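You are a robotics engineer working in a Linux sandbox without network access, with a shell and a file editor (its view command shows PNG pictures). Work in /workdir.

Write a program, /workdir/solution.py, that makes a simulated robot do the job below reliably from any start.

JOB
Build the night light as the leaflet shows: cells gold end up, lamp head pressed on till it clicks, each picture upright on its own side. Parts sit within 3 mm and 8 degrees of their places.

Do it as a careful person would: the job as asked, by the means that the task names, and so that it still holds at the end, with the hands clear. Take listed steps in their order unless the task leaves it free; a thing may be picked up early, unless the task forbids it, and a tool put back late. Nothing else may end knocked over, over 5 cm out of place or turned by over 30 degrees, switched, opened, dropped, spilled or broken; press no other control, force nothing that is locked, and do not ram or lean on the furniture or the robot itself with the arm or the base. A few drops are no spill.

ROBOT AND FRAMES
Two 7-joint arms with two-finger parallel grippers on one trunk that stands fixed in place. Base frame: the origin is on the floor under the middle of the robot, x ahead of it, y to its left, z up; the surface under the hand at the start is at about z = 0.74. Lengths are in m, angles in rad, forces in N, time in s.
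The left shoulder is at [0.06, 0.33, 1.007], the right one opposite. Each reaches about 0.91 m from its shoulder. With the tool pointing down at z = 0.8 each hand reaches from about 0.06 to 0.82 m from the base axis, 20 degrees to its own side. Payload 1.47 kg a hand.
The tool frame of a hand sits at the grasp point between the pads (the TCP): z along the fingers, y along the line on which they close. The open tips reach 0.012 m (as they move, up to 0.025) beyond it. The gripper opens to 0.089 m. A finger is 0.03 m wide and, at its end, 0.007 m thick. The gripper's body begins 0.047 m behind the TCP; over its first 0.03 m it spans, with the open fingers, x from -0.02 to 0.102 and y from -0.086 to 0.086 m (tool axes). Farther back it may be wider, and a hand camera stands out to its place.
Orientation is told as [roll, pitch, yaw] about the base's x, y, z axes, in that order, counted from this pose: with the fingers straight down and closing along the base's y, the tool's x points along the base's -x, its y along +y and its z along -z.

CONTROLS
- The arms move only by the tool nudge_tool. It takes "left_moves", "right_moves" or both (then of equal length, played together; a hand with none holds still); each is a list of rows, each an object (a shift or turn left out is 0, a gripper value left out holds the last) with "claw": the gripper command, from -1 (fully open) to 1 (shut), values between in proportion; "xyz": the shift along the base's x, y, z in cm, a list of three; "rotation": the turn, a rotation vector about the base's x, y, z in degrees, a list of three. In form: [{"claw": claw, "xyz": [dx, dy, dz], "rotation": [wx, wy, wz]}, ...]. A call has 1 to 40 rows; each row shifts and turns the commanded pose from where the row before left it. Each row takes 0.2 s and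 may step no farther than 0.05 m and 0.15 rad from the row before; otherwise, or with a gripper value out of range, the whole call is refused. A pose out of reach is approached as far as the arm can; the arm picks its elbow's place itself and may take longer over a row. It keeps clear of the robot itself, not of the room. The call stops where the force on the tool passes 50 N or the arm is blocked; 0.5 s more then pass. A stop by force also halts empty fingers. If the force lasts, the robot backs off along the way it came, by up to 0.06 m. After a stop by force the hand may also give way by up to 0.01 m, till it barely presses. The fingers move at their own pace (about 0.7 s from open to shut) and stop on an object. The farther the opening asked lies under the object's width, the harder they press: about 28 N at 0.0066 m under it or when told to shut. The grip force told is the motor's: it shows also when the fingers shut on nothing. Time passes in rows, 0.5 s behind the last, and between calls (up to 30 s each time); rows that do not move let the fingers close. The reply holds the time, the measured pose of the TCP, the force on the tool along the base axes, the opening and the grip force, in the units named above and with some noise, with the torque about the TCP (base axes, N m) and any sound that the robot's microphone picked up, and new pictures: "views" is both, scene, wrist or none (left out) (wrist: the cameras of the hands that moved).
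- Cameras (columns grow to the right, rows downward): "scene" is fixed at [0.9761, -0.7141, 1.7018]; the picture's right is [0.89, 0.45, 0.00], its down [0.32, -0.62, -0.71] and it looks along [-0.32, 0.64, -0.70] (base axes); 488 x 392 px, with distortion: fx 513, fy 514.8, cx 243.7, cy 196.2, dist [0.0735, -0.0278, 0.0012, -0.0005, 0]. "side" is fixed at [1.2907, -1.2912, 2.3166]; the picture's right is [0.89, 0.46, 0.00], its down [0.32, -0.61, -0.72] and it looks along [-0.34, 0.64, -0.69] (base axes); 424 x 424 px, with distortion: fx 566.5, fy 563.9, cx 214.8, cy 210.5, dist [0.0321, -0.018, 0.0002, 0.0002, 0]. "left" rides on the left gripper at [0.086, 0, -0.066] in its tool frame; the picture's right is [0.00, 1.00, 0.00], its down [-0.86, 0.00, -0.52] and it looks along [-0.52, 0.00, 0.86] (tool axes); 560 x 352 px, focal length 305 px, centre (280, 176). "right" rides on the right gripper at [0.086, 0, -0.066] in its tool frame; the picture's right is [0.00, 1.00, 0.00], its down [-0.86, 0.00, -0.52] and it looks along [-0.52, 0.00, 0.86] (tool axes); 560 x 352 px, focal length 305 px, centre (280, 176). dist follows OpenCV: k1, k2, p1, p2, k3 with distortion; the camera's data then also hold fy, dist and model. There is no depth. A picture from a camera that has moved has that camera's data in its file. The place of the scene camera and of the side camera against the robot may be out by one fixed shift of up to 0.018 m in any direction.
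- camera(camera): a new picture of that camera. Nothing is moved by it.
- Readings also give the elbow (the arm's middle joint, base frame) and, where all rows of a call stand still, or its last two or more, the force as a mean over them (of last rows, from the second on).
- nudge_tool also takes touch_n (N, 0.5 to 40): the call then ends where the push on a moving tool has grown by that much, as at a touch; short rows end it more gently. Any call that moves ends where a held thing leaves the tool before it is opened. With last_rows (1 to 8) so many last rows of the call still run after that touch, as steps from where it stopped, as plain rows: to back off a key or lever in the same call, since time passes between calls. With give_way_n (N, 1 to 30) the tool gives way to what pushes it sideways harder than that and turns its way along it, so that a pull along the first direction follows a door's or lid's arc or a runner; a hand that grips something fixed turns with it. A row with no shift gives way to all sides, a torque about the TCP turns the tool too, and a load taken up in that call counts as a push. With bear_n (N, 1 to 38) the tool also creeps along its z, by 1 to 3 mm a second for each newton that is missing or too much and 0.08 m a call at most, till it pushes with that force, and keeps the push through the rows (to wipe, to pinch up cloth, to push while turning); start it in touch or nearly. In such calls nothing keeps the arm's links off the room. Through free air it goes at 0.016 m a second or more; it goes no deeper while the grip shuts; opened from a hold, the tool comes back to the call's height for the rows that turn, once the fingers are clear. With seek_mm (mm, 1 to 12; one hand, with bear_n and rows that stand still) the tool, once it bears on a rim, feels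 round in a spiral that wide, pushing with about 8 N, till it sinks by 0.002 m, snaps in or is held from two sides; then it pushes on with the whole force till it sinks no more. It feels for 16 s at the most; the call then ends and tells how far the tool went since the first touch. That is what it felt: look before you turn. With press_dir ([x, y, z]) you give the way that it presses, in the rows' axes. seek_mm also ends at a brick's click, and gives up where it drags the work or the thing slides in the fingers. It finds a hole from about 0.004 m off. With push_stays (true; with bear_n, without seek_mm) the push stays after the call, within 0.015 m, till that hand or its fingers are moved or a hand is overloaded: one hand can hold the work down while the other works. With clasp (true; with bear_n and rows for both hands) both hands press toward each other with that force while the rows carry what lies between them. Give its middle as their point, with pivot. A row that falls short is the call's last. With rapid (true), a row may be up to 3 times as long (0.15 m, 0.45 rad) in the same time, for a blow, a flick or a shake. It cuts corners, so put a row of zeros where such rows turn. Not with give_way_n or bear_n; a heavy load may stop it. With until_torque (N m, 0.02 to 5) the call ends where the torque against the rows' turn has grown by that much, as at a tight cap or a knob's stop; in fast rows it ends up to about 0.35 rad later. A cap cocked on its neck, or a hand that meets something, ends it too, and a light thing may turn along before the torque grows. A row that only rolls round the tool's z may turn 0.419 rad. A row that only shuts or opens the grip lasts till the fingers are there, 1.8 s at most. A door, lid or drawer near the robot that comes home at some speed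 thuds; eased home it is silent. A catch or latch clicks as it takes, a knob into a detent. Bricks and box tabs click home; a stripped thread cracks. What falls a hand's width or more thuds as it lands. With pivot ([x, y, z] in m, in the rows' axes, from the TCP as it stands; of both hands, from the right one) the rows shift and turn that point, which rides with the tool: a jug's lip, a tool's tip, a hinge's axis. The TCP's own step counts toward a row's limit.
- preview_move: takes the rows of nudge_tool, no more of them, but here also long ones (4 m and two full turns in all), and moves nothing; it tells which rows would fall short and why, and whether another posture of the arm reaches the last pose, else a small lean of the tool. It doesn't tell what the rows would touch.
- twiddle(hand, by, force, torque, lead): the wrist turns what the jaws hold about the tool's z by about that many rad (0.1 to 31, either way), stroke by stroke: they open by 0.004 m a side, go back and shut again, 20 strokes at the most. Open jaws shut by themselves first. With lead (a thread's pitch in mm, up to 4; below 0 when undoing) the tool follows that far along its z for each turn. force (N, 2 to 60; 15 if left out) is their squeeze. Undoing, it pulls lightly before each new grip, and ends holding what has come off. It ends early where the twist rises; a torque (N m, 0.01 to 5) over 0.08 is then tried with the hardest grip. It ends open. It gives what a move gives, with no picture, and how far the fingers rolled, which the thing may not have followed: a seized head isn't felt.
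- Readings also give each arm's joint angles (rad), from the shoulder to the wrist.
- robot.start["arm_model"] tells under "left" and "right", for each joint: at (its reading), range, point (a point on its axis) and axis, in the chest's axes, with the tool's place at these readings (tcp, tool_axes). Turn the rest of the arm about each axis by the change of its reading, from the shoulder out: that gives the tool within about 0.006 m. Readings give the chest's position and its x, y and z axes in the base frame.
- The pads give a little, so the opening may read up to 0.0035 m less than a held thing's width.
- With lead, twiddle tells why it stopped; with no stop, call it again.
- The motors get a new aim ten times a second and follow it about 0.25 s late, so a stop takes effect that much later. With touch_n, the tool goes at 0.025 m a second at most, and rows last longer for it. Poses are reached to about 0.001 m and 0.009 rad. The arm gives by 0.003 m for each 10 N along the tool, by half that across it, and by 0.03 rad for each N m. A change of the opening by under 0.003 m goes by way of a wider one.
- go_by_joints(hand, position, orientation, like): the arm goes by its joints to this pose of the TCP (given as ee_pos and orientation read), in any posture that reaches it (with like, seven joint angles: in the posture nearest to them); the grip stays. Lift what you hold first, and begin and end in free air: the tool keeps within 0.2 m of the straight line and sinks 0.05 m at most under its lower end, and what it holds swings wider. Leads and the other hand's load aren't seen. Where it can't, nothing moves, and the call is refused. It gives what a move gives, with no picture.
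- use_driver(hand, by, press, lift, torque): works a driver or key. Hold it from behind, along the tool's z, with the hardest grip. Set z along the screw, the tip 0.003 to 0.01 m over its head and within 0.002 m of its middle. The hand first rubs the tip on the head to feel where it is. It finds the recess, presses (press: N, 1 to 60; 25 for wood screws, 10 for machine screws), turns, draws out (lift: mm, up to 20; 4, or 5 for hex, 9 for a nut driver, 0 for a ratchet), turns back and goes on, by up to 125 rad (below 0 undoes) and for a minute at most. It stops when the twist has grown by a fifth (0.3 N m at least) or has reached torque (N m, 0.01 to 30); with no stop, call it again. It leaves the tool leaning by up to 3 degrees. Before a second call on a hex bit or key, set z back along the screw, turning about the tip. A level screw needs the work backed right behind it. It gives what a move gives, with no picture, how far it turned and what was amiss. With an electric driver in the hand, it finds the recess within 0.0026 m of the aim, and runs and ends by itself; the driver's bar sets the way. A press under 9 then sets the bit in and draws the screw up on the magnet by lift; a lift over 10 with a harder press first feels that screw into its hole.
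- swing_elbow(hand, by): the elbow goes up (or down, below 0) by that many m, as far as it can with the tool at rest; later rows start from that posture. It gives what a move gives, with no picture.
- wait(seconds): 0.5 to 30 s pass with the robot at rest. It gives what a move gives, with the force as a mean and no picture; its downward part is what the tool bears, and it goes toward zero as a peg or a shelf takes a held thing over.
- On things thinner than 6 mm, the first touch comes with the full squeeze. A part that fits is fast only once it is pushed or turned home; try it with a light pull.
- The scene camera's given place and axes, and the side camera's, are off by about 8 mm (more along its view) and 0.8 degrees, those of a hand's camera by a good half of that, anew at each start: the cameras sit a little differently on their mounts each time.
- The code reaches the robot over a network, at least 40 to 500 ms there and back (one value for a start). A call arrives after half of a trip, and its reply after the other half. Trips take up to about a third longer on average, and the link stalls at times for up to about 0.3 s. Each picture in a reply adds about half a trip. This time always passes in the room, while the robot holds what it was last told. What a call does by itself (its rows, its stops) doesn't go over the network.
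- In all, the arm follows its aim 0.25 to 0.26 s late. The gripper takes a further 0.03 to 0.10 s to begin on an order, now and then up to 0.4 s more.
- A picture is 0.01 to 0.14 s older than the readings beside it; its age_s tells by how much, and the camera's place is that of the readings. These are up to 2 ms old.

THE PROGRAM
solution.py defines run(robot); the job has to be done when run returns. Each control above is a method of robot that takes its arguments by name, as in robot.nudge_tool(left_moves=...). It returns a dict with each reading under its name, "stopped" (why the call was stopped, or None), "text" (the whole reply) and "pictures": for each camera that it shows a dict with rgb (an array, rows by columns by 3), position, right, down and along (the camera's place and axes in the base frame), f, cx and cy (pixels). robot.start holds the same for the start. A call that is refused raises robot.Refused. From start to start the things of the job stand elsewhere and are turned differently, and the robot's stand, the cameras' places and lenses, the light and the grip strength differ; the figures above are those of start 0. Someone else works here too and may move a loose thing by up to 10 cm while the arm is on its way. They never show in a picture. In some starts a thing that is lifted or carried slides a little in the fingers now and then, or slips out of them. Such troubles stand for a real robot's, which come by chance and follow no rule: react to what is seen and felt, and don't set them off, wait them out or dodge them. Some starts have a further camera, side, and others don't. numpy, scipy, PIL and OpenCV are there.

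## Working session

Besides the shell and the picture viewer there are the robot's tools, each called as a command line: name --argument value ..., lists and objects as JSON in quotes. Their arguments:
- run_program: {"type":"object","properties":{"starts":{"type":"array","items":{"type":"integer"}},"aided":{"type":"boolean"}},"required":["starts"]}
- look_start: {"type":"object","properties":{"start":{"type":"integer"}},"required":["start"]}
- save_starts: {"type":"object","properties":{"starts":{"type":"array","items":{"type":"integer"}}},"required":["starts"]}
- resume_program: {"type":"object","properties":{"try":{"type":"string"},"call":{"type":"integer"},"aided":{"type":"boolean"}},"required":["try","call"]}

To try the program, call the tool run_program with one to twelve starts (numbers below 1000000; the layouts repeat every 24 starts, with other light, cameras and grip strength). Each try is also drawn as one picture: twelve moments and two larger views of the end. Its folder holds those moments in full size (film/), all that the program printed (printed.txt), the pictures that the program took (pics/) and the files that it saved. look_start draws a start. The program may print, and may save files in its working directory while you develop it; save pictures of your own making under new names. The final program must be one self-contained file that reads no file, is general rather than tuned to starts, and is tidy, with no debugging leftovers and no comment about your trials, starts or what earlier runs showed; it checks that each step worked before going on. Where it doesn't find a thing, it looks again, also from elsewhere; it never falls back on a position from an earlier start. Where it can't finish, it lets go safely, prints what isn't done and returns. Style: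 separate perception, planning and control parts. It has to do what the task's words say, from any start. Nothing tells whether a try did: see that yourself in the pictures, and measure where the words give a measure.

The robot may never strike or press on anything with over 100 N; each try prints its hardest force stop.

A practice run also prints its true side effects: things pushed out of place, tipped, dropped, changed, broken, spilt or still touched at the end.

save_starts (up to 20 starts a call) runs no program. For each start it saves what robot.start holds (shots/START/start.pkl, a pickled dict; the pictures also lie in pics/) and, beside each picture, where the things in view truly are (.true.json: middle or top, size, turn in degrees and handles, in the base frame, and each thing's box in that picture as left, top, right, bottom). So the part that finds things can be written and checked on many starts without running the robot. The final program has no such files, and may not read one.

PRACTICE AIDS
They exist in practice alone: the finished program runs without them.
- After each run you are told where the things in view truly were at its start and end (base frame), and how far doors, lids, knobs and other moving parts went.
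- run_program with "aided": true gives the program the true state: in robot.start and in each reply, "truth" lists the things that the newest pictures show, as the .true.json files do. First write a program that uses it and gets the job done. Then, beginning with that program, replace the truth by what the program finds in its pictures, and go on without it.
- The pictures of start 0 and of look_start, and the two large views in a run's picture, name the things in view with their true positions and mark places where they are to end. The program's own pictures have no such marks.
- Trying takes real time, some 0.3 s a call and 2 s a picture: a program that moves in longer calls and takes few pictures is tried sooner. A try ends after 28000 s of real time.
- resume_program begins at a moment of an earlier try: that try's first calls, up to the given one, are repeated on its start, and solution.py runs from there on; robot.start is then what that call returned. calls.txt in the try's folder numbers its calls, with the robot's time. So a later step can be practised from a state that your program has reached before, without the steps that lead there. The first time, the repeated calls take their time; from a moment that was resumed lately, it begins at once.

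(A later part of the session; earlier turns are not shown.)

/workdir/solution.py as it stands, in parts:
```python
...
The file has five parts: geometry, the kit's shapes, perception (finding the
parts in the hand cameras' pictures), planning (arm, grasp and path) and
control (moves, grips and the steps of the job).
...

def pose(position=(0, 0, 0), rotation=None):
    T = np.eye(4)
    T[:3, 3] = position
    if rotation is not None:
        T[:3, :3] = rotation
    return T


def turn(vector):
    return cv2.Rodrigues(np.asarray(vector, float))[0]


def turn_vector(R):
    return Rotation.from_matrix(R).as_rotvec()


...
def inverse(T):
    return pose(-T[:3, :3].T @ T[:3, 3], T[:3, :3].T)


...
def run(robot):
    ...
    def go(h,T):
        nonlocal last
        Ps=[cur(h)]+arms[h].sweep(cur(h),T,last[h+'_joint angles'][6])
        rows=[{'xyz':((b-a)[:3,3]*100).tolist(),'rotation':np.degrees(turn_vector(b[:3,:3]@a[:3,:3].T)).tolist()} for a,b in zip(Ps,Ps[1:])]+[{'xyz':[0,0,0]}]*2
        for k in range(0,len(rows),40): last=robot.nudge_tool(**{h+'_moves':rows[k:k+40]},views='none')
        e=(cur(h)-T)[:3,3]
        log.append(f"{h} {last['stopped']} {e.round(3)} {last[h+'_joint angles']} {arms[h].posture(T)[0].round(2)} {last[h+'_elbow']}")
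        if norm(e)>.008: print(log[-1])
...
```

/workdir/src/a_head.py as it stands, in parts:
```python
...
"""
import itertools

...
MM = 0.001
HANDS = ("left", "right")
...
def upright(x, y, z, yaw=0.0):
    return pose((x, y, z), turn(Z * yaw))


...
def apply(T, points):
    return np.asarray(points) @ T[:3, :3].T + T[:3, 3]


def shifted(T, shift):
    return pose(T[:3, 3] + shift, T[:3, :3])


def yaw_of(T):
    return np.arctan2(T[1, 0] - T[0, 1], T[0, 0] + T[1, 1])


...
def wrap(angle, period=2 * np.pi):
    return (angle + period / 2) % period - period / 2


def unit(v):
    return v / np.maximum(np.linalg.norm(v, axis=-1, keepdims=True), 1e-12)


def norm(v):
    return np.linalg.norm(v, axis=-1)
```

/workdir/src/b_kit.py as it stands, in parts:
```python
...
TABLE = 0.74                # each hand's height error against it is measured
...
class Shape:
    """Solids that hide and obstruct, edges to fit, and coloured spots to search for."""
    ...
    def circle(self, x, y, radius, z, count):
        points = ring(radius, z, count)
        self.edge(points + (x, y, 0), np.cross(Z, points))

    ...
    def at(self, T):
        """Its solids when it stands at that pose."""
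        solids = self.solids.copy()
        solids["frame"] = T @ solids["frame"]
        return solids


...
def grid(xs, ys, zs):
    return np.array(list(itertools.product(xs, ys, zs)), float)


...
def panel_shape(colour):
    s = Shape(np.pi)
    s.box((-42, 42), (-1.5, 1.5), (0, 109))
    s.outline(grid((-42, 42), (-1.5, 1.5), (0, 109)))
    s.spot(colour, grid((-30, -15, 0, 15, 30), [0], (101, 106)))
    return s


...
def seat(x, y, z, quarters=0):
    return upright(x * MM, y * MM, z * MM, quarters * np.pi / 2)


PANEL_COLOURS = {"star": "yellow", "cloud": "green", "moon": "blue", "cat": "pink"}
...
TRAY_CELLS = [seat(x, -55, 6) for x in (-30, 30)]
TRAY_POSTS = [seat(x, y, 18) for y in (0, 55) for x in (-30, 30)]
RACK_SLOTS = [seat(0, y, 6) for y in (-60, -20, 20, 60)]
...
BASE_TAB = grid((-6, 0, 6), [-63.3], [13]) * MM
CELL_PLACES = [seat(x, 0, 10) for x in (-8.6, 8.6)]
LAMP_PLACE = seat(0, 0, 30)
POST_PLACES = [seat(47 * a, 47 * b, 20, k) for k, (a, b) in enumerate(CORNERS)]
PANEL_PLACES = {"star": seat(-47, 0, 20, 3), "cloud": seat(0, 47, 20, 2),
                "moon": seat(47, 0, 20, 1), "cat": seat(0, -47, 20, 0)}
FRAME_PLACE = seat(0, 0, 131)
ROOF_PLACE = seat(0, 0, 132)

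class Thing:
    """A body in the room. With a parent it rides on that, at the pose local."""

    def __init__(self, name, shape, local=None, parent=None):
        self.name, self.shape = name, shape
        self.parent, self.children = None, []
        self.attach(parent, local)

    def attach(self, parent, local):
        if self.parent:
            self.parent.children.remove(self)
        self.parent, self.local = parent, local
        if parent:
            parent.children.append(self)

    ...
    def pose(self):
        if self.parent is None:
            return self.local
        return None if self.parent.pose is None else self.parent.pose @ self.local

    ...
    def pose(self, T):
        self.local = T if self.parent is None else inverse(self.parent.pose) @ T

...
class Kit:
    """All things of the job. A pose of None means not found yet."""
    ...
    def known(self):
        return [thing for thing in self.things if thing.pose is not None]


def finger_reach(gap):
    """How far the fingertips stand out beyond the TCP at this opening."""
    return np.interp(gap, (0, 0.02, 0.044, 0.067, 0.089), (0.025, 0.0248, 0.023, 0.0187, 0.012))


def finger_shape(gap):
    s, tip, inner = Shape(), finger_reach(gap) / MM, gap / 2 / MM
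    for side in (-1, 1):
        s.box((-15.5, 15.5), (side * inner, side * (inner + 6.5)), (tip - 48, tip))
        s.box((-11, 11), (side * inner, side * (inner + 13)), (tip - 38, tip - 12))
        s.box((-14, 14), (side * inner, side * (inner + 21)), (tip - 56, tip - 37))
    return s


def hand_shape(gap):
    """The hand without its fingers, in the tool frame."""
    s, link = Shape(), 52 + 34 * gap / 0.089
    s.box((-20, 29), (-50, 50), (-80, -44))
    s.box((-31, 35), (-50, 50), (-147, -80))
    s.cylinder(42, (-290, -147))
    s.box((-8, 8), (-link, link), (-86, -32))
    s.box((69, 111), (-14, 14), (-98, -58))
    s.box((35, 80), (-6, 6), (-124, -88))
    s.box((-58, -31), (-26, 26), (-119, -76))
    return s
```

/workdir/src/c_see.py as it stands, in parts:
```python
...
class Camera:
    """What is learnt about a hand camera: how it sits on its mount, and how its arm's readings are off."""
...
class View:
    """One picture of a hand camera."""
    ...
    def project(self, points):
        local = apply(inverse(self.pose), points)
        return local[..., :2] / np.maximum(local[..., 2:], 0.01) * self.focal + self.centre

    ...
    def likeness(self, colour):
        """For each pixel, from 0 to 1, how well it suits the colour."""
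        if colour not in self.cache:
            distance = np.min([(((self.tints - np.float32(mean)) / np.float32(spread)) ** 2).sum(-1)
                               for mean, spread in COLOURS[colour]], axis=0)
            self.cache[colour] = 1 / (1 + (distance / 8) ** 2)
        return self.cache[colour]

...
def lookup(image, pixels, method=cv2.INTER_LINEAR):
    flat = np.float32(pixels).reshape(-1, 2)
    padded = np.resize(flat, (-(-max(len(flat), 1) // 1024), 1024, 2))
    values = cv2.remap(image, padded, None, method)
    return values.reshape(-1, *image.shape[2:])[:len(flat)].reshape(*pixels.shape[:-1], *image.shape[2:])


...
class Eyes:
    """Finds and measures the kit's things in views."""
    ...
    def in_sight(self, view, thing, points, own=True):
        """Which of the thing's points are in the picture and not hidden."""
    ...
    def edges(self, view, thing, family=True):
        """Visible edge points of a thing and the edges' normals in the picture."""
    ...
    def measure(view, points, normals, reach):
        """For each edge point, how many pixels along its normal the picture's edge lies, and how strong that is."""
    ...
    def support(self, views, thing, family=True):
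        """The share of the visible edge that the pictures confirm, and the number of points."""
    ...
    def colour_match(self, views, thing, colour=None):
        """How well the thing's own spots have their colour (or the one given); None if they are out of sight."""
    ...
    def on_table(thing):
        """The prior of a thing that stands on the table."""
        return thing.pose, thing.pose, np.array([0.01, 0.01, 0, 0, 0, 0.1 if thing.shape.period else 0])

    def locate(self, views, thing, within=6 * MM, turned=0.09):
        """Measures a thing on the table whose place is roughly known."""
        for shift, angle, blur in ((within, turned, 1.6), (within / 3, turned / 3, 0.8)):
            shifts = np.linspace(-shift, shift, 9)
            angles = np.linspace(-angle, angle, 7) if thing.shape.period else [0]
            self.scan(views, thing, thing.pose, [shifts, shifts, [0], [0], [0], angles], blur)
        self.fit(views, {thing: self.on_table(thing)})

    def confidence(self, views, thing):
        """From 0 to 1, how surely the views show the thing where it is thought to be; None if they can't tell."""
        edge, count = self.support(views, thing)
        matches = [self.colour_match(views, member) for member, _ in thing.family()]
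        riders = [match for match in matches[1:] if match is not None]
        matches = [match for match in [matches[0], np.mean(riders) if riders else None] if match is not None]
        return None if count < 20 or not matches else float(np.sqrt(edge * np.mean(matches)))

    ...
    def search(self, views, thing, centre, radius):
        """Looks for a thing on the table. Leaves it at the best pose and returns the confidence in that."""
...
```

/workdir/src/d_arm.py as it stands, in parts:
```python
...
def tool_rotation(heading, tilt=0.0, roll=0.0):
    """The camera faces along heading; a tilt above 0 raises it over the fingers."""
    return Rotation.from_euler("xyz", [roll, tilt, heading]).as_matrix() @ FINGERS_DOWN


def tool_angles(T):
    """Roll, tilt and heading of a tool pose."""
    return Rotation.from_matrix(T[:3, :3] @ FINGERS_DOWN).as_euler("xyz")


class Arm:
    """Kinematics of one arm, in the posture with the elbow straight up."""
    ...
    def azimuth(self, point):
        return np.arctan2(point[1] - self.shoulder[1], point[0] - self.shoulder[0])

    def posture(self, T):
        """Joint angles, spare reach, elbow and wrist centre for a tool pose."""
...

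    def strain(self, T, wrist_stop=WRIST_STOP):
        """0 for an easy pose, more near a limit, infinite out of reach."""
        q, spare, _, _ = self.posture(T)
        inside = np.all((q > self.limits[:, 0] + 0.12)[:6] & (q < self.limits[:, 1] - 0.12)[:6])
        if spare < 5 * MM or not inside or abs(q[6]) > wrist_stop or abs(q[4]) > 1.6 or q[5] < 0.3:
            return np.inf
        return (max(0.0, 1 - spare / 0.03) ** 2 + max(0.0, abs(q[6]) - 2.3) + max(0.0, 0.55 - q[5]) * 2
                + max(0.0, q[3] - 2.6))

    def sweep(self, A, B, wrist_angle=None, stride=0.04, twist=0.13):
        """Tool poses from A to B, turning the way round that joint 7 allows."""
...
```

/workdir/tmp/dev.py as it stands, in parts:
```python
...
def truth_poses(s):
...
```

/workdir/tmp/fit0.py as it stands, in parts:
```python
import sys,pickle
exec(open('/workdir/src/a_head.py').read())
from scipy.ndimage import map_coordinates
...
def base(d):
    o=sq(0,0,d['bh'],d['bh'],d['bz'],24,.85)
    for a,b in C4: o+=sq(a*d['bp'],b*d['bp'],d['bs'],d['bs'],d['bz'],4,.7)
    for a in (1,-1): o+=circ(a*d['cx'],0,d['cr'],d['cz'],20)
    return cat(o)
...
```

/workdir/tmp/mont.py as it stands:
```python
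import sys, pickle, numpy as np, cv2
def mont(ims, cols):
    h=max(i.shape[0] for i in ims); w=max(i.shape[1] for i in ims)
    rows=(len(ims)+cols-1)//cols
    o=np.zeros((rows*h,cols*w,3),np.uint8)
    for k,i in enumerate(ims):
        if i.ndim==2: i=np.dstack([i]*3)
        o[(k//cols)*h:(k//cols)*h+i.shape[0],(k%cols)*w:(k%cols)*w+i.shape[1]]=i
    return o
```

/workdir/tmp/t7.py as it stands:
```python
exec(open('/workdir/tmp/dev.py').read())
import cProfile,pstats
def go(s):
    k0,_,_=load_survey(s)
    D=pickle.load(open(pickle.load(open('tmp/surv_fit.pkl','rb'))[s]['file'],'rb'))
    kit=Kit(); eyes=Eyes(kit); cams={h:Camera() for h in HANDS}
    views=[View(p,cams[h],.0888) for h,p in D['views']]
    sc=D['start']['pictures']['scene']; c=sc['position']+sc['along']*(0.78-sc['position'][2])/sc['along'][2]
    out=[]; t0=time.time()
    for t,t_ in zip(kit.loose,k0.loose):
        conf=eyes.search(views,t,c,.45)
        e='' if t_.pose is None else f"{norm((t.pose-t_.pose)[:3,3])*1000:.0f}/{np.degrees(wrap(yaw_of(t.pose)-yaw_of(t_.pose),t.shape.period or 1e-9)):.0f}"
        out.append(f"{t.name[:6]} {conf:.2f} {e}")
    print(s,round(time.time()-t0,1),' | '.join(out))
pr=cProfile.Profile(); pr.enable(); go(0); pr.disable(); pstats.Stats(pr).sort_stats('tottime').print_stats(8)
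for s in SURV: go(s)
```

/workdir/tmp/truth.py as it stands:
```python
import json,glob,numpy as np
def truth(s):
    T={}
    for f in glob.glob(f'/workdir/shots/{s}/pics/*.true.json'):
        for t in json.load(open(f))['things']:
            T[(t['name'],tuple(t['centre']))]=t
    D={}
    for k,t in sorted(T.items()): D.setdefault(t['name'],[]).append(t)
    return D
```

```bash
cd /workdir
cat > src/e_plan.py <<'E'

# ----------------------------------------------------------------------------
# Planning: grasps and paths
# ----------------------------------------------------------------------------

class Obstacles:
    """The surfaces of the things in the way, as points."""

    def __init__(self, things):
        points = np.vstack([np.zeros((0, 3))] + [apply(thing.pose, thing.shape.surface) for thing in things])
        self.points = points[np.argsort(points[:, 2])]

    def clearance(self, solids, enough=25 * MM, table=True):
        """The least distance from the solids to anything, below 0 if they cut into it."""
        least = enough
        for frame, half, is_round in solids:
            centre, R = frame[:3, 3], frame[:3, :3]
            extent = np.abs(R) @ half
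            if table:
                least = min(least, centre[2] - extent[2] - TABLE)
            extent += max(least, 0)
            near = self.points[np.searchsorted(self.points[:, 2], centre[2] - extent[2]):] - centre
            near = near[(np.abs(near[:, 0]) < extent[0]) & (np.abs(near[:, 1]) < extent[1])] @ R
            if len(near):
                out = np.c_[norm(near[:, :2]) - half[0], np.abs(near[:, 2]) - half[2]] if is_round else np.abs(near) - half
                least = min(least, np.min(norm(np.maximum(out, 0)) + np.minimum(out.max(1), 0)))
        return least


class Grasp:
    """A way to hold a part: the tool's pose on it, the width held, and the opening to come and go with."""

    def __init__(self, point, depth, width, play, heading=0, tilt=0, offset=0, cost=0.0):
        self.width, self.opening = width * MM, min(width + 2 * play, 89) * MM
        R = tool_rotation(np.radians(heading), np.radians(tilt))
        self.local = pose(np.array(point) * MM - R @ (offset * MM, 0, finger_reach(self.width) - depth * MM), R)
        self.cost = cost + (tilt / 35) ** 2 + abs(offset) / 40


TILTS = (0, -12, 12, 24, 35, 45, 55)


def grasps_for(kind):
    if kind == "cell":
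        return [Grasp((0, 0, 41), 8, 14, 6, 0, tilt, offset) for tilt in TILTS for offset in (0, -7, 7)]
    if kind == "lamp":
        return [Grasp((0, 0, 39), 12, 46, 8, 0, tilt) for tilt in TILTS]
    if kind == "post":
        return [Grasp((0, 0, 96), 15, 18, 6, heading, tilt) for tilt in TILTS for heading in (0, 90, 180, 270)]
    if kind == "panel":
        return [Grasp((x, 0, 96), 13, 3, 7, 0, tilt, cost=x / 40) for tilt in TILTS for x in (0, 14)]
    if kind == "frame":
        return [Grasp((0, 45.5, 6), 4, 31, 7, heading) for heading in (0, 180)]
    return [Grasp((0, 0, 39.5), 7, 17.4, 7, heading, tilt) for tilt in TILTS for heading in (0, 22.5, 45, 67.5)]


def symmetries(shape):
    """The turns about z that leave a shape looking the same."""
    return [upright(0, 0, 0, yaw) for yaw in np.arange(0, 6.28, shape.period or np.pi / 12)]


def stance_cost(arm, obstacles, grasp, tool, lift):
    """The cost of standing at a tool pose and going straight up from it; infinite if that can't be done."""
    stages = [shifted(tool, Z * height) for height in np.linspace(0, lift, 4)]
    cost = arm.strain(stages[0]) + arm.strain(stages[-1])
    if np.isinf(cost) or obstacles is None:
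        return cost
    fingers = min(obstacles.clearance(finger_shape(gap).at(T), 6 * MM, table=False)
                  for T in stages for gap in (grasp.width, grasp.opening))
    body = min(obstacles.clearance(hand_shape(grasp.opening).at(T), 18 * MM) for T in stages)
    if fingers < 1.2 * MM or body < 5 * MM:
        return np.inf
    return cost + (1 - fingers / (6 * MM)) ** 2 + (1 - body / (18 * MM)) ** 2


def best_stance(arm, obstacles, grasp, poses, lift):
    """Of the poses that a part could be taken to have, the cost and the index of the best for this grasp."""
    bounds = [stance_cost(arm, None, grasp, T @ grasp.local, lift) + 0.03 * abs(arm.posture(T @ grasp.local)[0][6])
              for T in poses]
    best = np.inf, None
    for k in np.argsort(bounds):
        if bounds[k] >= best[0]:
            break
        tool = poses[k] @ grasp.local
        best = min(best, (stance_cost(arm, obstacles, grasp, tool, lift) + 0.03 * abs(arm.posture(tool)[0][6]), k),
                   key=lambda option: option[0])
    return best


def route(arm, obstacles, body, A, B, wrist_angle):
    """Tool poses from A to B that keep the body (solids in the tool frame) clear; None if there are none."""

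    def room(T):
        return obstacles.clearance(placed(body, T))

    def drawn_in(T, height, radius):
        T = pose((T[0, 3], T[1, 3], max(T[2, 3], height)), T[:3, :3])
        out = (T[:3, 3] - arm.shoulder) * [1, 1, 0]
        for length in np.arange(min(norm(out), radius), 0.25, -0.01):
            via = shifted(T, unit(out) * length - out)
            if arm.strain(via, 3.0) < 1.5:
                return via
        return T

    def is_free(T):
        margin = min([20 * MM] + [gap + 0.15 * norm((T - end)[:3, 3]) for gap, end in ends]) - 2 * MM
        return np.isfinite(arm.strain(T, 3.0, 1 * MM)) and room(T) >= margin

    ends = [(room(T), T) for T in (A, B)]
    lowest = min(A[2, 3], B[2, 3])
    options = [(height, radius) for height in np.arange(lowest, 1.2, 0.025) for radius in (1.0, 0.62, 0.5, 0.4)]
    for height, radius in sorted(options, key=lambda option: option[0] - 0.15 * option[1]):
        stops = [A, drawn_in(A, height, radius), drawn_in(B, height, radius), B]
        if radius < 1.0:
            stops = [A, drawn_in(A, height, 1.0), *stops[1:3], drawn_in(B, height, 1.0), B]
        legs = [(P, Q) for P, Q in zip(stops, stops[1:]) if not np.allclose(P, Q, atol=1e-5)]
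        if all(is_free(T) for P, Q in legs for T in arm.sweep(P, Q, wrist_angle if P is A else None, 0.02)):
            return [T for P, Q in legs for T in arm.sweep(P, Q, wrist_angle if P is A else None)]
    return None
E
python3 - <<'E'
s=open('/workdir/src/b_kit.py').read()
s=s.replace('''        """Its solids when it stands at that pose."""
        solids = self.solids.copy()
        solids["frame"] = T @ solids["frame"]
        return solids
''','''        return placed(self.solids, T)

    @functools.cached_property
    def surface(self):
        points = []
        for frame, half, is_round in self.solids:
            spacing = 4 * MM if half.max() < 0.1 else 12 * MM
            cloud = grid(*[np.linspace(-1, 1, int(2 * h / spacing) + 2) for h in half])
            cloud = cloud[np.abs(cloud).max(1) == 1]
            if is_round:
                cloud[:, :2] = unit(cloud[:, :2]) * np.abs(cloud[:, :2]).max(1, keepdims=True)
            points.append(apply(frame, cloud * half))
        return np.vstack(points)


def placed(solids, T):
    solids = solids.copy()
    solids["frame"] = T @ solids["frame"]
    return solids
''')
s=s.replace("def finger_shape(gap):","@functools.cache\ndef finger_shape(gap):").replace("def hand_shape(gap):","@functools.cache\ndef hand_shape(gap):")
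open('/workdir/src/b_kit.py','w').write(s)
s=open('/workdir/src/a_head.py').read()
s=s.replace("import itertools","import functools\nimport itertools")
open('/workdir/src/a_head.py','w').write(s)
s=open('/workdir/src/d_arm.py').read()
s=s.replace("def strain(self, T, wrist_stop=WRIST_STOP):","def strain(self, T, wrist_stop=WRIST_STOP, least_spare=5 * MM):").replace("spare < 5 * MM","spare < least_spare")
open('/workdir/src/d_arm.py','w').write(s)
E
cat > tmp/t8.py <<'E'
exec(open('/workdir/tmp/dev.py').read())
LIFT={'cell':(.025,.045),'lamp':(.02,.045),'post':(.025,.025),'panel':(.032,.125),'frame':(.02,.025),'roof':(.02,.025)}
for s in range(24):
    st=pickle.load(open(f'shots/{s}/start.pkl','rb')); arms={h:Arm(st,h) for h in HANDS}
    kit=Kit(); tp=truth_poses(s)
    for k,T in tp.items(): getattr(kit,k).pose=T
    P=list(kit.panels.values()); P=dict(moon=P[0],star=P[1],cat=P[2],cloud=P[3])
    steps=[('cell',kit.cells[i],CELL_PLACES[i]) for i in (0,1)]+[('lamp',kit.lamp,LAMP_PLACE)]+[('post',kit.posts[i],POST_PLACES[i]) for i in range(4)]+[('panel',P[n],PANEL_PLACES[n]) for n in PANEL_PLACES]+[('frame',kit.frame,FRAME_PLACE),('roof',kit.roof,ROOF_PLACE)]
    out=[];t0=time.time()
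    for kind,t,place in steps:
        if t.pose is None or kit.base.pose is None: out.append('?'); continue
        ob=Obstacles([o for o in kit.known() if o is not t]); best=(np.inf,)
        for g in sorted(grasps_for(kind),key=lambda g:g.cost):
            for h in HANDS:
                if g.cost>=best[0]: break
                a,i=best_stance(arms[h],ob,g,[t.pose@S for S in symmetries(t.shape)],LIFT[kind][0])
                if a+g.cost>=best[0]: continue
                b,j=best_stance(arms[h],ob,g,[kit.base.pose@place@S for S in symmetries(t.shape)],LIFT[kind][1])
                if a+b+g.cost<best[0]: best=(a+b+g.cost,h,g)
        out.append('XXXX' if len(best)==1 else f"{best[1][0].upper()}{np.degrees(tool_angles(best[2].local)[1]):.0f}:{best[0]:.1f}")
        t.attach(kit.base,place)
    print(s,round(time.time()-t0),' '.join(out))
E
time python3 tmp/t8.py
```

```text
0 23 R0:0.4 R0:0.5 R0:0.0 L0:0.0 L0:0.1 L0:0.1 L0:0.0 L24:0.5 XXXX R12:0.2 L24:1.1 R0:0.0 R0:0.0
1 21 R0:0.4 L0:0.5 L0:0.0 L0:0.0 L0:0.1 L0:0.1 L0:0.0 R0:0.0 L12:0.1 R0:0.0 L12:0.1 R0:0.0 R0:0.0
2 18 R0:0.4 L0:0.5 L0:0.0 R0:0.0 R0:0.1 L0:0.1 L0:0.0 R12:0.2 L24:0.8 R0:0.0 L12:0.7 R0:0.0 R0:0.0
3 20 R0:0.4 R0:0.5 R0:0.0 R0:0.0 L0:0.0 L0:0.1 L0:0.1 L24:0.5 L35:1.8 R0:0.1 L24:0.9 R0:0.0 R12:0.1
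4 21 R0:0.4 R0:0.5 L0:0.0 R0:0.0 R0:0.0 L0:0.1 L0:0.0 R0:0.0 L12:0.1 R0:0.0 L12:0.1 R0:0.0 R0:0.0
5 22 R0:0.4 R0:0.5 R0:0.0 L0:0.0 L0:0.0 L0:0.1 L0:0.1 L12:0.2 L24:0.6 R0:0.0 L12:0.3 R0:0.0 R0:0.0
6 26 R0:0.4 L0:0.5 R0:0.0 L0:0.0 L0:0.1 L0:0.1 L0:0.0 L24:0.5 XXXX R12:0.2 XXXX R0:0.0 R0:0.0
7 17 L0:0.4 R-12:0.7 R0:0.0 L0:0.0 L0:0.1 L0:0.1 L0:0.0 R0:0.1 R0:0.1 R0:0.0 R0:0.1 R0:0.0 L0:0.0
8 23 R0:0.4 L0:0.5 R0:0.0 L0:0.0 R0:0.1 L0:0.1 L0:0.0 R12:0.3 XXXX R12:0.2 R24:0.8 R0:0.0 R0:0.0
9 26 R0:0.4 R0:0.5 R0:0.1 R0:0.0 L0:0.1 L0:0.1 L0:0.0 R12:0.4 L24:0.9 R12:0.2 L24:1.0 L0:0.0 R0:0.0
10 24 R0:0.4 L0:0.5 R0:0.0 L0:0.0 L0:0.1 L0:0.1 L0:0.0 R0:0.1 L12:0.2 L0:0.1 L12:0.1 R0:0.0 R0:0.0
11 16 L0:0.4 L0:0.5 L0:0.0 L0:0.0 L0:0.1 L0:1.0 L12:0.2 R0:0.1 R12:0.4 R0:0.1 R0:0.1 L0:0.0 R0:0.0
12 17 L0:0.4 L0:0.5 L0:0.0 L0:0.0 L0:0.1 L0:0.1 L0:0.0 R0:0.1 R0:0.1 R0:0.0 R0:0.1 R0:0.0 L0:0.0
13 18 L0:1.2 L0:0.9 L0:0.0 L-12:0.2 L-12:0.2 L-12:0.2 L0:0.0 L0:0.0 L0:0.0 L0:0.0 L0:0.0 L0:0.8 L0:0.0
14 24 R0:0.4 R0:0.5 L0:0.0 L0:0.0 L0:0.1 L0:0.1 L0:0.0 L24:0.5 L35:2.0 R12:0.2 L24:1.7 R0:0.0 R12:0.1
15 22 R0:0.4 L0:0.5 R0:0.0 R0:0.1 L12:0.2 L0:0.0 L12:0.2 R24:0.9 XXXX R12:0.2 R35:2.3 R0:0.0 R0:0.0
16 22 R0:0.4 L0:0.5 R0:0.0 L0:0.0 L0:0.1 L0:0.1 L0:0.0 R12:0.2 XXXX R0:0.0 R24:1.1 R0:0.0 R0:0.0
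17 22 R0:0.4 R0:0.5 R0:0.0 R0:0.0 L0:0.0 L12:0.2 L12:0.2 R12:0.3 L35:2.0 R0:0.0 R24:0.7 R0:0.0 R0:0.1
18 26 R0:0.4 R0:0.5 L0:0.0 L0:0.0 L0:0.1 L0:0.1 L0:0.0 L24:0.8 L35:2.7 R0:0.0 XXXX R0:0.0 R0:0.0
19 25 R0:0.4 R0:0.5 R0:0.0 R0:0.0 R0:0.0 L24:1.3 L0:0.0 R24:1.7 XXXX R12:0.2 XXXX R0:0.0 R0:0.0
20 22 R0:0.4 R0:0.5 R0:0.0 R0:0.0 L12:0.2 L24:0.6 L0:0.1 R24:1.7 XXXX R12:0.2 XXXX R0:0.0 R0:0.0
21 22 R0:0.4 R0:0.5 R0:0.0 R0:0.0 R0:0.1 L12:1.0 L0:0.0 R24:1.1 XXXX R0:0.1 XXXX L0:0.0 R0:0.0
22 22 R0:0.4 R0:0.5 L0:0.0 L0:0.0 L0:0.0 L0:0.1 L0:0.1 R12:0.7 XXXX R0:0.1 L35:2.5 R0:0.0 R0:0.0
23 14 L0:0.4 L0:0.5 R0:0.0 L0:0.0 L0:0.1 XXXX L12:0.2 R12:0.2 R24:0.6 R0:0.0 R0:0.1 L0:0.0 R0:0.0
real	8m34.296s
user	8m7.566s
sys	0m0.425s
```

```bash
cd /workdir && cat > tmp/t9.py <<'E'
exec(open('/workdir/tmp/dev.py').read())
for s in (0,6,8,14,15,16,18,19,20,21,22):
    st=pickle.load(open(f'shots/{s}/start.pkl','rb')); arms={h:Arm(st,h) for h in HANDS}
    kit=Kit(); tp=truth_poses(s)
    for k,T in tp.items(): getattr(kit,k).pose=T
    P=list(kit.panels.values())
    for nm,t in (('cloud',P[3]),('cat',P[2])):
        o=[]
        for h in HANDS:
            a=arms[h]; d=(t.pose[:3,3]-a.shoulder)[:2]
            ang=np.degrees(abs(wrap(yaw_of(t.pose)-a.azimuth(t.pose[:3,3]),np.pi)))
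            sp=[]
            for tilt in (24,35,45,55,70):
                g=Grasp((22,0,99),13,3,7,0,tilt)
                sp.append(max(min(a.posture(shifted(t.pose@S@g.local,Z*z))[1] for z in (0,.028)) for S in symmetries(t.shape)))
            se=[]
            for tilt in (24,35,45):
                g=Grasp((0,0,101),8,84,3,90,tilt)
                se.append(max(min(a.posture(shifted(t.pose@S@g.local,Z*z))[1] for z in (0,.028)) for S in symmetries(t.shape)))
            o.append(f"{h[0]} d{norm(d):.3f} a{ang:.0f} face {(np.array(sp)*1000).round().astype(int)} edge {(np.array(se)*1000).round().astype(int)}")
        print(s,nm,' | '.join(o))
print(arms['left'].wrist,arms['left'].length)
E
time python3 tmp/t9.py
```

```text
0 cloud l d0.810 a26 face [18 51 66 69 81] edge [-53 -38 -28] | r d0.805 a74 face [-61 -55 -51 -50 -54] edge [ 8 43 57]
0 cat l d0.793 a23 face [37 70 81 81 97] edge [-41 -28 -20] | r d0.767 a73 face [-22 -15 -11 -10 -15] edge [45 79 75]
6 cloud l d0.814 a28 face [12 44 60 65 76] edge [-53 -38 -27] | r d0.808 a76 face [-68 -63 -60 -59 -65] edge [ 6 42 55]
6 cat l d0.796 a25 face [32 64 77 79 93] edge [-40 -26 -17] | r d0.769 a75 face [-29 -23 -20 -19 -25] edge [44 79 69]
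8 cloud l d0.855 a8 face [-15  23  46  -2  38] edge [-128 -126 -126] | r d0.789 a55 face [-7 12 24 31 33] edge [ 9 38 54]
8 cat l d0.850 a6 face [-9 29 52 -6 40] edge [-128 -128 -130] | r d0.756 a54 face [27 46 57 64 66] edge [39 66 79]
14 cloud l d0.816 a32 face [ 4 35 52 60 68] edge [-49 -31 -18] | r d0.812 a80 face [-81 -79 -78 -80 -88] edge [ 4 40 54]
14 cat l d0.796 a29 face [27 58 73 78 89] edge [-33 -16  -4] | r d0.773 a79 face [-42 -39 -39 -40 -48] edge [43 78 53]
15 cloud l d0.883 a18 face [-47 -10  13  14  19] edge [-138 -129 -123] | r d0.803 a64 face [-38 -23 -14  -8  -7] edge [ 3 35 51]
15 cat l d0.871 a15 face [-34   3  26  12  28] edge [-131 -124 -119] | r d0.768 a62 face [ 0 14 22 27 26] edge [36 67 79]
16 cloud l d0.820 a12 face [18 56 60 29 73] edge [-86 -82 -79] | r d0.786 a61 face [-15   1  11  17  18] edge [17 47 62]
16 cat l d0.813 a9 face [27 65 53 30 79] edge [-84 -81 -81] | r d0.752 a59 face [21 37 46 51 51] edge [49 78 89]
18 cloud l d0.827 a31 face [-6 25 43 51 60] edge [-61 -42 -29] | r d0.793 a79 face [-62 -60 -59 -61 -69] edge [22 59 55]
18 cat l d0.807 a29 face [17 48 64 69 80] edge [-45 -28 -17] | r d0.754 a79 face [-23 -20 -20 -21 -30] edge [61 96 56]
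19 cloud l d0.920 a25 face [-90 -55 -31 -15  -5] edge [-164 -149 -140] | r d0.816 a69 face [-61 -50 -43 -40 -41] edge [-6 28 46]
19 cat l d0.904 a22 face [-72 -37 -12   1   0] edge [-152 -139 -131] | r d0.779 a68 face [-22 -11  -4   0  -2] edge [30 62 73]
20 cloud l d0.886 a31 face [-63 -30  -7   6  13] edge [-120 -101  -89] | r d0.806 a76 face [-69 -64 -62 -62 -68] edge [ 8 44 56]
20 cat l d0.866 a29 face [-41  -7  14  24  31] edge [-104  -87  -75] | r d0.767 a76 face [-29 -24 -22 -22 -28] edge [46 81 66]
21 cloud l d0.866 a23 face [-34   1  23  28  35] edge [-113 -100  -92] | r d0.801 a69 face [-47 -36 -30 -26 -29] edge [10 43 58]
21 cat l d0.851 a20 face [-18  18  38  35  48] edge [-103  -92  -85] | r d0.763 a68 face [-8  2  8 11  9] edge [45 77 84]
22 cloud l d0.847 a39 face [-36  -6  13  23  31] edge [-68 -45 -28] | r d0.782 a87 face [-69 -72 -76 -82 -94] edge [35 72 44]
22 cat l d0.822 a37 face [-8 21 38 47 55] edge [-47 -25  -9] | r d0.742 a87 face [-29 -33 -37 -43 -56] edge [ 74 112  34]
[-0.076  0.     0.247] 0.6487914768079501
real	0m3.308s
user	0m2.726s
sys	0m0.167s
```

```bash
cd /workdir
cat > src/f_hand.py <<'E'

# ----------------------------------------------------------------------------
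# Control: one arm with its gripper and camera
# ----------------------------------------------------------------------------

FULL_OPENING = 89 * MM
STILL = {"xyz": [0.0, 0.0, 0.0]}


class Setback(Exception):
    """A step did not go as planned."""


class Hand:
    def __init__(self, robot, name):
        self.robot, self.name = robot, name
        self.arm, self.camera = Arm(robot.start, name), Camera()
        self.mount = Thing(name + " hand", Shape())    # what the hand holds rides on this
        self.bias = np.zeros(3)                        # from the readings to the camera's stated place
        self.note(robot.start)

    def note(self, reply):
        self.reply = reply
        if self.name in (reply.get("pictures") or {}):
            self.view = View(reply["pictures"][self.name], self.camera, self.gap)
            self.bias += (self.view.tool - self.tool)[:3, 3]
        self.mount.pose = self.tool

    def read(self, key):
        return np.array(self.reply[f"{self.name}_{key}"], float)

    @property
    def tool(self):
        roll, tilt, heading = self.read("orientation")
        return pose(self.read("ee_pos") + self.bias + self.camera.offset, tool_rotation(heading, tilt, roll))

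    @property
    def gap(self):
        return round(float(self.read("finger_gap")), 4)

    @property
    def force(self):
        return self.read("mean force" if f"{self.name}_mean force" in self.reply else "ft_force")

    @property
    def held(self):
        return self.mount.children[0] if self.mount.children else None

    def body(self):
        """The solids of the hand and what it holds, in the tool frame."""
        solids = [finger_shape(self.gap).solids, hand_shape(self.gap).solids]
        return np.concatenate(solids + [thing.shape.at(thing.local) for thing in self.mount.children])

    def send(self, rows, **options):
        """Plays rows and returns why they were stopped, if they were."""
        for first in range(0, len(rows), 40):
            self.note(self.robot.nudge_tool(**{self.name + "_moves": rows[first:first + 40]}, **options))
            if self.reply["stopped"]:
                return self.reply["stopped"]
        return None

    def rows_along(self, poses):
        return [{"xyz": ((B - A)[:3, 3] * 100).tolist(),
                 "rotation": np.degrees(turn_vector(B[:3, :3] @ A[:3, :3].T)).tolist()}
                for A, B in zip([self.tool] + poses, poses)]

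    def follow(self, poses, opening=None):
        rows = self.rows_along(poses) + [STILL]
        if opening is not None:
            rows[0] = {**rows[0], "claw": claw_for(opening)}
        if self.send(rows):
            raise Setback(f"the {self.name} arm was stopped: {self.reply['stopped']}")

    def slide(self, shift, stride, **options):
        """Goes straight, in rows of that length."""
        count = int(norm(shift) / stride) + 1
        return self.send([{"xyz": (shift * 100 / count).tolist()}] * count, **options)

    def trim(self, target, point, within=0.35 * MM):
        """Hunts for the tool pose until that point of the tool's frame is close to where it should be."""
        for _ in range(8):
            error = apply(target, point) - apply(self.tool, point)
            twist = turn_vector(target[:3, :3] @ self.tool[:3, :3].T)
            if norm(error * [1, 1, 0.4]) < within and norm(twist) < 0.009:
                return
            R = turn(twist * 0.7 * (norm(twist) > 0.004)) @ self.tool[:3, :3]
            self.follow([pose(apply(self.tool, point) + 0.8 * error - R @ point, R)])

    def look(self):
        self.send([STILL], views="wrist")
        return self.view

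    def set_opening(self, opening):
        self.send([{"claw": claw_for(opening)}, STILL])


def claw_for(opening):
    return float(np.clip(1 - 2 * opening / FULL_OPENING, -1, 1))
E
cat > src/g_job.py <<'E'

# ----------------------------------------------------------------------------
# Control: the job
# ----------------------------------------------------------------------------

# For each kind of part: how far it is lifted out of its holder, and how deep it goes into its place.
LIFTS = {"cell": 0.024, "lamp": 0.02, "post": 0.024, "panel": 0.034, "frame": 0.02, "roof": 0.02}
DEPTHS = {"cell": 0.028, "lamp": 0.030, "post": 0.012, "panel": 0.120, "frame": 0.009, "roof": 0.010}
HOVER = 8 * MM
MOUNT_SPREAD = np.array([0.004] * 3 + [0.007] * 3)


class Job:
    def __init__(self, robot):
        self.robot, self.kit = robot, Kit()
        self.eyes = Eyes(self.kit)
        self.hands = [Hand(robot, name) for name in HANDS]
        self.active = None

    # Moving about

    def obstacles(self, *but):
        return Obstacles(thing for thing in self.kit.known()
                         if thing not in but and all(thing.root is not hand.mount for hand in self.hands))

    def go(self, hand, target, opening=None):
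        """Takes the hand to a pose, after the other one has made way."""
        if self.active is not hand:
            for other in self.hands:
                if other is not hand:
                    self.travel(other, self.parking(other))
            self.active = hand
        self.travel(hand, target, opening)

    def travel(self, hand, target, opening=None):
        poses = route(hand.arm, self.obstacles(), hand.body(), hand.tool, target, hand.read("joint angles")[6])
        if poses is None:
            raise Setback(f"no free way for the {hand.name} arm")
        hand.follow(poses, opening)

    @staticmethod
    def parking(hand):
        side = np.sign(hand.arm.shoulder[1])
        return pose((0.33, side * 0.45, 1.09), tool_rotation(np.pi))

    # Finding the kit

    def look_down(self, hand, spot, height):
        arm = hand.arm
        azimuth = arm.azimuth(spot)
        R = tool_rotation(azimuth + np.pi, np.radians(31))
        for distance in np.arange(max(norm((spot - arm.shoulder)[:2]), 0.42), 0.3, -0.02):
            eye = np.r_[arm.shoulder[:2] + distance * np.array([np.cos(azimuth), np.sin(azimuth)]), height]
            target = pose(eye - R @ CAMERA_MOUNT[:3, 3], R)
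            if arm.strain(target) < 0.5:
                break
        self.go(hand, target, FULL_OPENING)
        return hand.look()

    def look_around(self, hand, thing, distance=0.2):
        """Views of a thing from several sides."""
        views, middle = [], thing.pose[:3, 3] + Z * 0.02
        obstacles = self.obstacles()
        for turned in (-1.9, 0.0, 1.9):
            heading = hand.arm.azimuth(middle) + np.pi + turned
            for tilt, far in itertools.product((0, 20, 40), (distance, distance + 0.05, distance + 0.1)):
                R = tool_rotation(heading, np.radians(tilt if turned == 0 else 0))
                target = pose(middle - R @ apply(CAMERA_MOUNT, Z * far), R)
                if hand.arm.strain(target) < 0.7 and obstacles.clearance(placed(hand.body(), target)) > 0.02:
                    self.go(hand, target)
                    views.append(hand.look())
                    break
        return views

    def survey(self):
        scene = self.robot.start["pictures"]["scene"]
        middle = scene["position"] + scene["along"] * (TABLE + 0.04 - scene["position"][2]) / scene["along"][2]
        for hand in self.hands:
            hand.slide(Z * max(1.09 - hand.tool[2, 3], 0), 0.04)
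        left, right = self.hands
        views = [self.look_down(hand, middle + (x, y, 0), 1.17)
                 for hand, x, y in ((left, -0.12, 0.1), (left, 0.1, 0.1), (right, -0.1, -0.15), (right, 0.12, -0.15))]
        kit = self.kit
        for thing in kit.loose:
            log("search", thing.name, self.eyes.search(views, thing, middle, 0.45))
        for hand in (right, left):
            views += self.look_around(hand, kit.base)
        spreads = {left.camera: np.r_[MOUNT_SPREAD, 0, 0, 0.004], right.camera: np.r_[MOUNT_SPREAD, 0.002, 0.002, 0.004]}
        self.eyes.fit(views, {thing: self.eyes.on_table(thing) for thing in (kit.base, kit.frame, kit.tray, kit.rack)},
                      spreads, reaches=(10, 8, 6, 4, 3, 2, 1.5, 1.5))
        for hand in self.hands:
            hand.camera.calibrated = True
            log("camera", hand.name, hand.camera.error * 1000)
        for thing in (kit.lamp, kit.roof, kit.leaflet):
            self.eyes.locate(views, thing)
        for thing in kit.loose:
            log("found", thing.name, thing.pose[:3, 3], np.degrees(yaw_of(thing.pose)), self.eyes.confidence(views, thing))
        self.tell_apart(views)

    def tell_apart(self, views):
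        """Finds the base's red tab and the panels' colours."""
        kit = self.kit
        scores, first = [], kit.base.pose
        for S in symmetries(kit.base.shape):
            kit.base.pose = first @ S
            points = apply(kit.base.pose, BASE_TAB)
            seen = [lookup(view.likeness("red"), view.project(points[self.eyes.in_sight(view, kit.base, points)])) for view in views]
            seen = np.concatenate(seen)
            scores.append(seen.sum() / (len(seen) + 1) + self.eyes.support(views, kit.base)[0])
        log("tab", scores)
        kit.base.pose = first @ symmetries(kit.base.shape)[np.argmax(scores)]
        panels = list(kit.panels.values())
        match = np.array([[self.eyes.colour_match(views, panel, colour) or 0 for panel in panels] for colour in PANEL_COLOURS.values()])
        order = max(itertools.permutations(range(4)), key=lambda order: match[range(4), order].sum())
        log("colours", match[range(4), order])
        for (name, colour), k in zip(PANEL_COLOURS.items(), order):
            kit.panels[name] = panels[k]
            panels[k].name, panels[k].shape = name + " panel", panel_shape(colour)

    # One part

    def choose(self, kind, part, place):
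        obstacles, best = self.obstacles(part), (np.inf,)
        turns = symmetries(part.shape)
        for grasp, hand in itertools.product(sorted(grasps_for(kind), key=lambda grasp: grasp.cost), self.hands):
            cost = grasp.cost + 0.05 * (hand is not self.active)
            if cost < best[0]:
                pick, i = best_stance(hand.arm, obstacles, grasp, [part.pose @ S for S in turns], LIFTS[kind])
            if cost < best[0] and cost + pick < best[0]:
                put, j = best_stance(hand.arm, obstacles, grasp,
                                     [shifted(self.kit.base.pose @ place @ S, Z * grasp.short) for S in turns],
                                     DEPTHS[kind] + HOVER - grasp.short)
                if cost + pick + put < best[0]:
                    best = cost + pick + put, hand, grasp, turns[i], turns[j]
        if np.isinf(best[0]):
            raise Setback(f"no grasp reaches the {part.name} and its place")
        return best[1:]

    def remeasure(self, view, thing):
        before = thing.pose
        self.eyes.fit([view], {thing: self.eyes.on_table(thing)}, reaches=(4, 3, 2, 1.5))
        log("remeasure", thing.name, (thing.pose - before)[:3, 3] * 1000, np.degrees(wrap(yaw_of(thing.pose) - yaw_of(before))),
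            self.eyes.support([view], thing), self.eyes.confidence([view], thing))

    def pick(self, hand, kind, part, grasp, turned):
        above = max(LIFTS[kind], 0.04)
        self.go(hand, shifted(part.pose @ turned @ grasp.local, Z * above), grasp.opening)
        view = hand.look()
        self.remeasure(view, part.root)
        show(self, view, "pick")
        target = part.pose @ turned @ grasp.local
        tips = Z * finger_reach(grasp.width)
        hand.trim(shifted(target, Z * above), tips, 0.6 * MM)
        hand.slide(-Z * above, 5 * MM, touch_n=4)
        hand.trim(target, tips)
        hand.set_opening(0)
        part.attach(hand.mount, inverse(hand.tool) @ part.pose @ turned)
        log("gripped", hand.gap, part.local[:3, 3] * 1000, inverse(grasp.local)[:3, 3] * 1000)
        hand.slide(Z * LIFTS[kind], 5 * MM)

    def in_hand(self, hand, view):
        part = hand.held
        before = part.pose
        frame = hand.tool @ pose(Z * 0.012)
        self.eyes.fit([view], {part: (part.pose, frame, np.array([0.001, 0.0005, 0.0004, 0.006, 0.01, 0.006]))}, reaches=(4, 3, 2, 1.5))
        D = inverse(frame) @ part.pose @ inverse(before) @ frame
        log("in hand", D[:3, 3] * 1000, np.degrees(turn_vector(D[:3, :3])), self.eyes.support([view], part))

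    def put(self, hand, kind, part, grasp, place):
        base = self.kit.base
        hover = DEPTHS[kind] + HOVER
        self.go(hand, shifted(base.pose @ place @ inverse(part.local), Z * hover))
        view = hand.look()
        self.remeasure(view, base)
        self.in_hand(hand, view)
        show(self, view, "put")
        seated = base.pose @ place
        hand.trim(shifted(seated @ inverse(part.local), Z * hover), part.local[:3, 3])
        experiment(self, hand, kind, part, grasp, seated)
        hand.set_opening(grasp.opening)
        part.attach(base, place)
        hand.slide(Z * 0.04, 8 * MM)
        view = hand.look()
        self.remeasure(view, base)
        log("placed", self.eyes.support([view], part))
        show(self, view, "after")

    def fit_part(self, kind, part, place):
        hand, grasp, turned, turned_there = self.choose(kind, part, place)
        log("==", part.name, hand.name, np.degrees(tool_angles(grasp.local)), grasp.width)
        self.pick(hand, kind, part, grasp, turned)
        self.put(hand, kind, part, grasp, place @ turned_there)

    def steps(self):
        kit = self.kit
        return ([("cell", part, place) for part, place in zip(kit.cells, CELL_PLACES)] + [("lamp", kit.lamp, LAMP_PLACE)]
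                + [("post", part, place) for part, place in zip(kit.posts, POST_PLACES)]
                + [("panel", kit.panels[name], place) for name, place in PANEL_PLACES.items()]
                + [("frame", kit.frame, FRAME_PLACE), ("roof", kit.roof, ROOF_PLACE)])
E
python3 - <<'E'
s=open('/workdir/src/e_plan.py').read()
s=s.replace("offset=0, cost=0.0):\n        self.width,","offset=0, cost=0.0, short=0):\n        self.short = short * MM\n        self.width,")
s=s.replace('''        return [Grasp((x, 0, 96), 13, 3, 7, 0, tilt, cost=x / 40) for tilt in TILTS for x in (0, 14)]''','''        return ([Grasp((x, 0, 96), 13, 3, 7, 0, tilt, cost=x / 40) for tilt in TILTS for x in (0, 14)]
                + [Grasp((0, 0, 102), 7, 84, 3, 90, tilt, cost=0.6, short=28 + tilt / 5) for tilt in (0, 12, 24, 32, 40)])''')
open('/workdir/src/e_plan.py','w').write(s)
s=open('/workdir/src/b_kit.py').read()
s=s.replace("class Thing:","POST_GROOVES = None\n\n\nclass Thing:") if False else s
s=s.replace("TRAY_POSTS = [seat(x, y, 18) for y in (0, 55) for x in (-30, 30)]","TRAY_POSTS = [seat(-30, 0, 18), seat(30, 0, 18), seat(-30, 55, 18, -1), seat(30, 55, 18, 1)]")
open('/workdir/src/b_kit.py','w').write(s)
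E
cat > tmp/harness.py <<'E'

# ---- development harness ----
import pickle, time, traceback
np.set_printoptions(precision=2, suppress=True, linewidth=200)
LOG = open('log.txt', 'w'); T0 = time.time(); SHOWN = []
def fmt(a):
    if isinstance(a, (float, np.floating)): return f'{a:.4g}'
    if isinstance(a, (tuple, list)): return '(' + ' '.join(map(fmt, a)) + ')'
    if isinstance(a, np.ndarray) and a.size and np.abs(a).max() < 1.3 and a.shape == (3,): return np.array2string(a, precision=4)
    return str(a)
def log(*a): LOG.write(' '.join(map(fmt, a)) + '\n'); LOG.flush()
def show(job, view, name, s=2):
    im = cv2.resize((255 * (np.clip(view.image[:, :, ::-1], 0, 255) / 255.) ** .65).astype(np.uint8), None, fx=s, fy=s, interpolation=cv2.INTER_CUBIC)
    for t in job.kit.known():
        P, n = job.eyes.edges(view, t, False); sh, st = job.eyes.measure(view, P, n, 2)
        for p, a, b in zip(view.project(P), sh, st): cv2.circle(im, tuple((((p + .5) * s - .5) * 8).round().astype(int).tolist()), 8, (0, 255, 0) if abs(a) < 1.1 and b > .04 else (0, 0, 255), -1, cv2.LINE_AA, 3)
    SHOWN.append(name); cv2.imwrite(f'o{len(SHOWN):03d}_{name}.jpg', im, [cv2.IMWRITE_JPEG_QUALITY, 90]); log('   shown', len(SHOWN), name)
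class Spy:
    def __init__(self, robot): self.r = robot; self.start = robot.start; self.Refused = robot.Refused; self.n = 0; self.rec = open('replies.pkl', 'wb'); pickle.dump(('start', {}, robot.start), self.rec)
    def __getattr__(self, k):
        def call(**kw):
            r = getattr(self.r, k)(**kw); self.n += 1; self.last = r
            pickle.dump((k, kw, r), self.rec); self.rec.flush()
            h = next((h for h in HANDS if h + '_moves' in kw), kw.get('hand'))
            if h and h + '_ee_pos' in r:
                rows = kw.get(h + '_moves', []); d = np.sum([x.get('xyz', [0, 0, 0]) for x in rows], 0) * 10
                o = {a: b for a, b in kw.items() if not a.endswith('_moves')}
                extra = [l for l in r['text'].split('\n') if l and not l.startswith(('t:', 'left_', 'right_', 'chest'))]
                log(f'      #{self.n} {h[0]} {len(rows)}r', np.round(d, 1), [x['claw'] for x in rows if 'claw' in x] or '', o or '', '->', (np.array(r[h + '_ee_pos']) * 1000).round(1), 'F', np.round(r.get(h + '_mean force', r[h + '_ft_force']), 1), 'g', r[h + '_finger_gap'], r['stopped'] or '', ' / '.join(extra)[:300] if (r['stopped'] or 'ound' in r['text'] or 'seek_mm' in kw) else '')
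            return r
        return call
def truth_log(job, name):
    for t in job.robot.last.get('truth') or []:
        if name in t['name']: log('   truth', t['name'], np.array(t['centre']), t.get('yaw'), t.get('tilt'), t.get('foot_top_z'))
E
cat > tmp/exp1.py <<'E'
def experiment(job, hand, kind, part, grasp, seated):
    def err(): return (part.pose - seated)[:3, 3] * 1000
    log('  hover err', err(), np.degrees(turn_vector(part.pose[:3,:3] @ seated[:3,:3].T)))
    left = err()[2] * MM - grasp.short
    hand.send([STILL]*3); f0 = hand.force
    while left > -0.012:
        d = min(0.012, left + 0.013) if not grasp.short else min(0.012, left)
        stop = hand.slide(-Z * d, 1.5 * MM, touch_n=4)
        left = err()[2] * MM - grasp.short
        log('  down', err(), hand.force - f0)
        if stop or (grasp.short and left < 0.001): break
    if not grasp.short:
        hand.send([STILL] * 3, bear_n=25 if kind == 'lamp' else 10, seek_mm=4, press_dir=[0, 0, -1])
        log('  seek', err(), hand.force - f0)
        hand.send([STILL] * 3)
        log('  rest', err(), hand.force - f0)

def run(robot):
    robot = Spy(robot)
    job = Job(robot)
    try:
        job.survey()
        for step in job.steps():
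            job.fit_part(*step)
            truth_log(job, step[1].name); truth_log(job, 'base')
            log('time', time.time() - T0)
    except Exception:
        log(traceback.format_exc()); print(traceback.format_exc()[-600:])
E
cat > build.sh <<'E'
#!/bin/bash
# build.sh [extra files]: concatenates the source into solution.py
cd /workdir; cat src/[a-z]_*.py "$@" > solution.py; python3 -m py_compile solution.py && wc -l solution.py
E
chmod +x build.sh; ./build.sh tmp/harness.py tmp/exp1.py
```

```text
1334 solution.py
```

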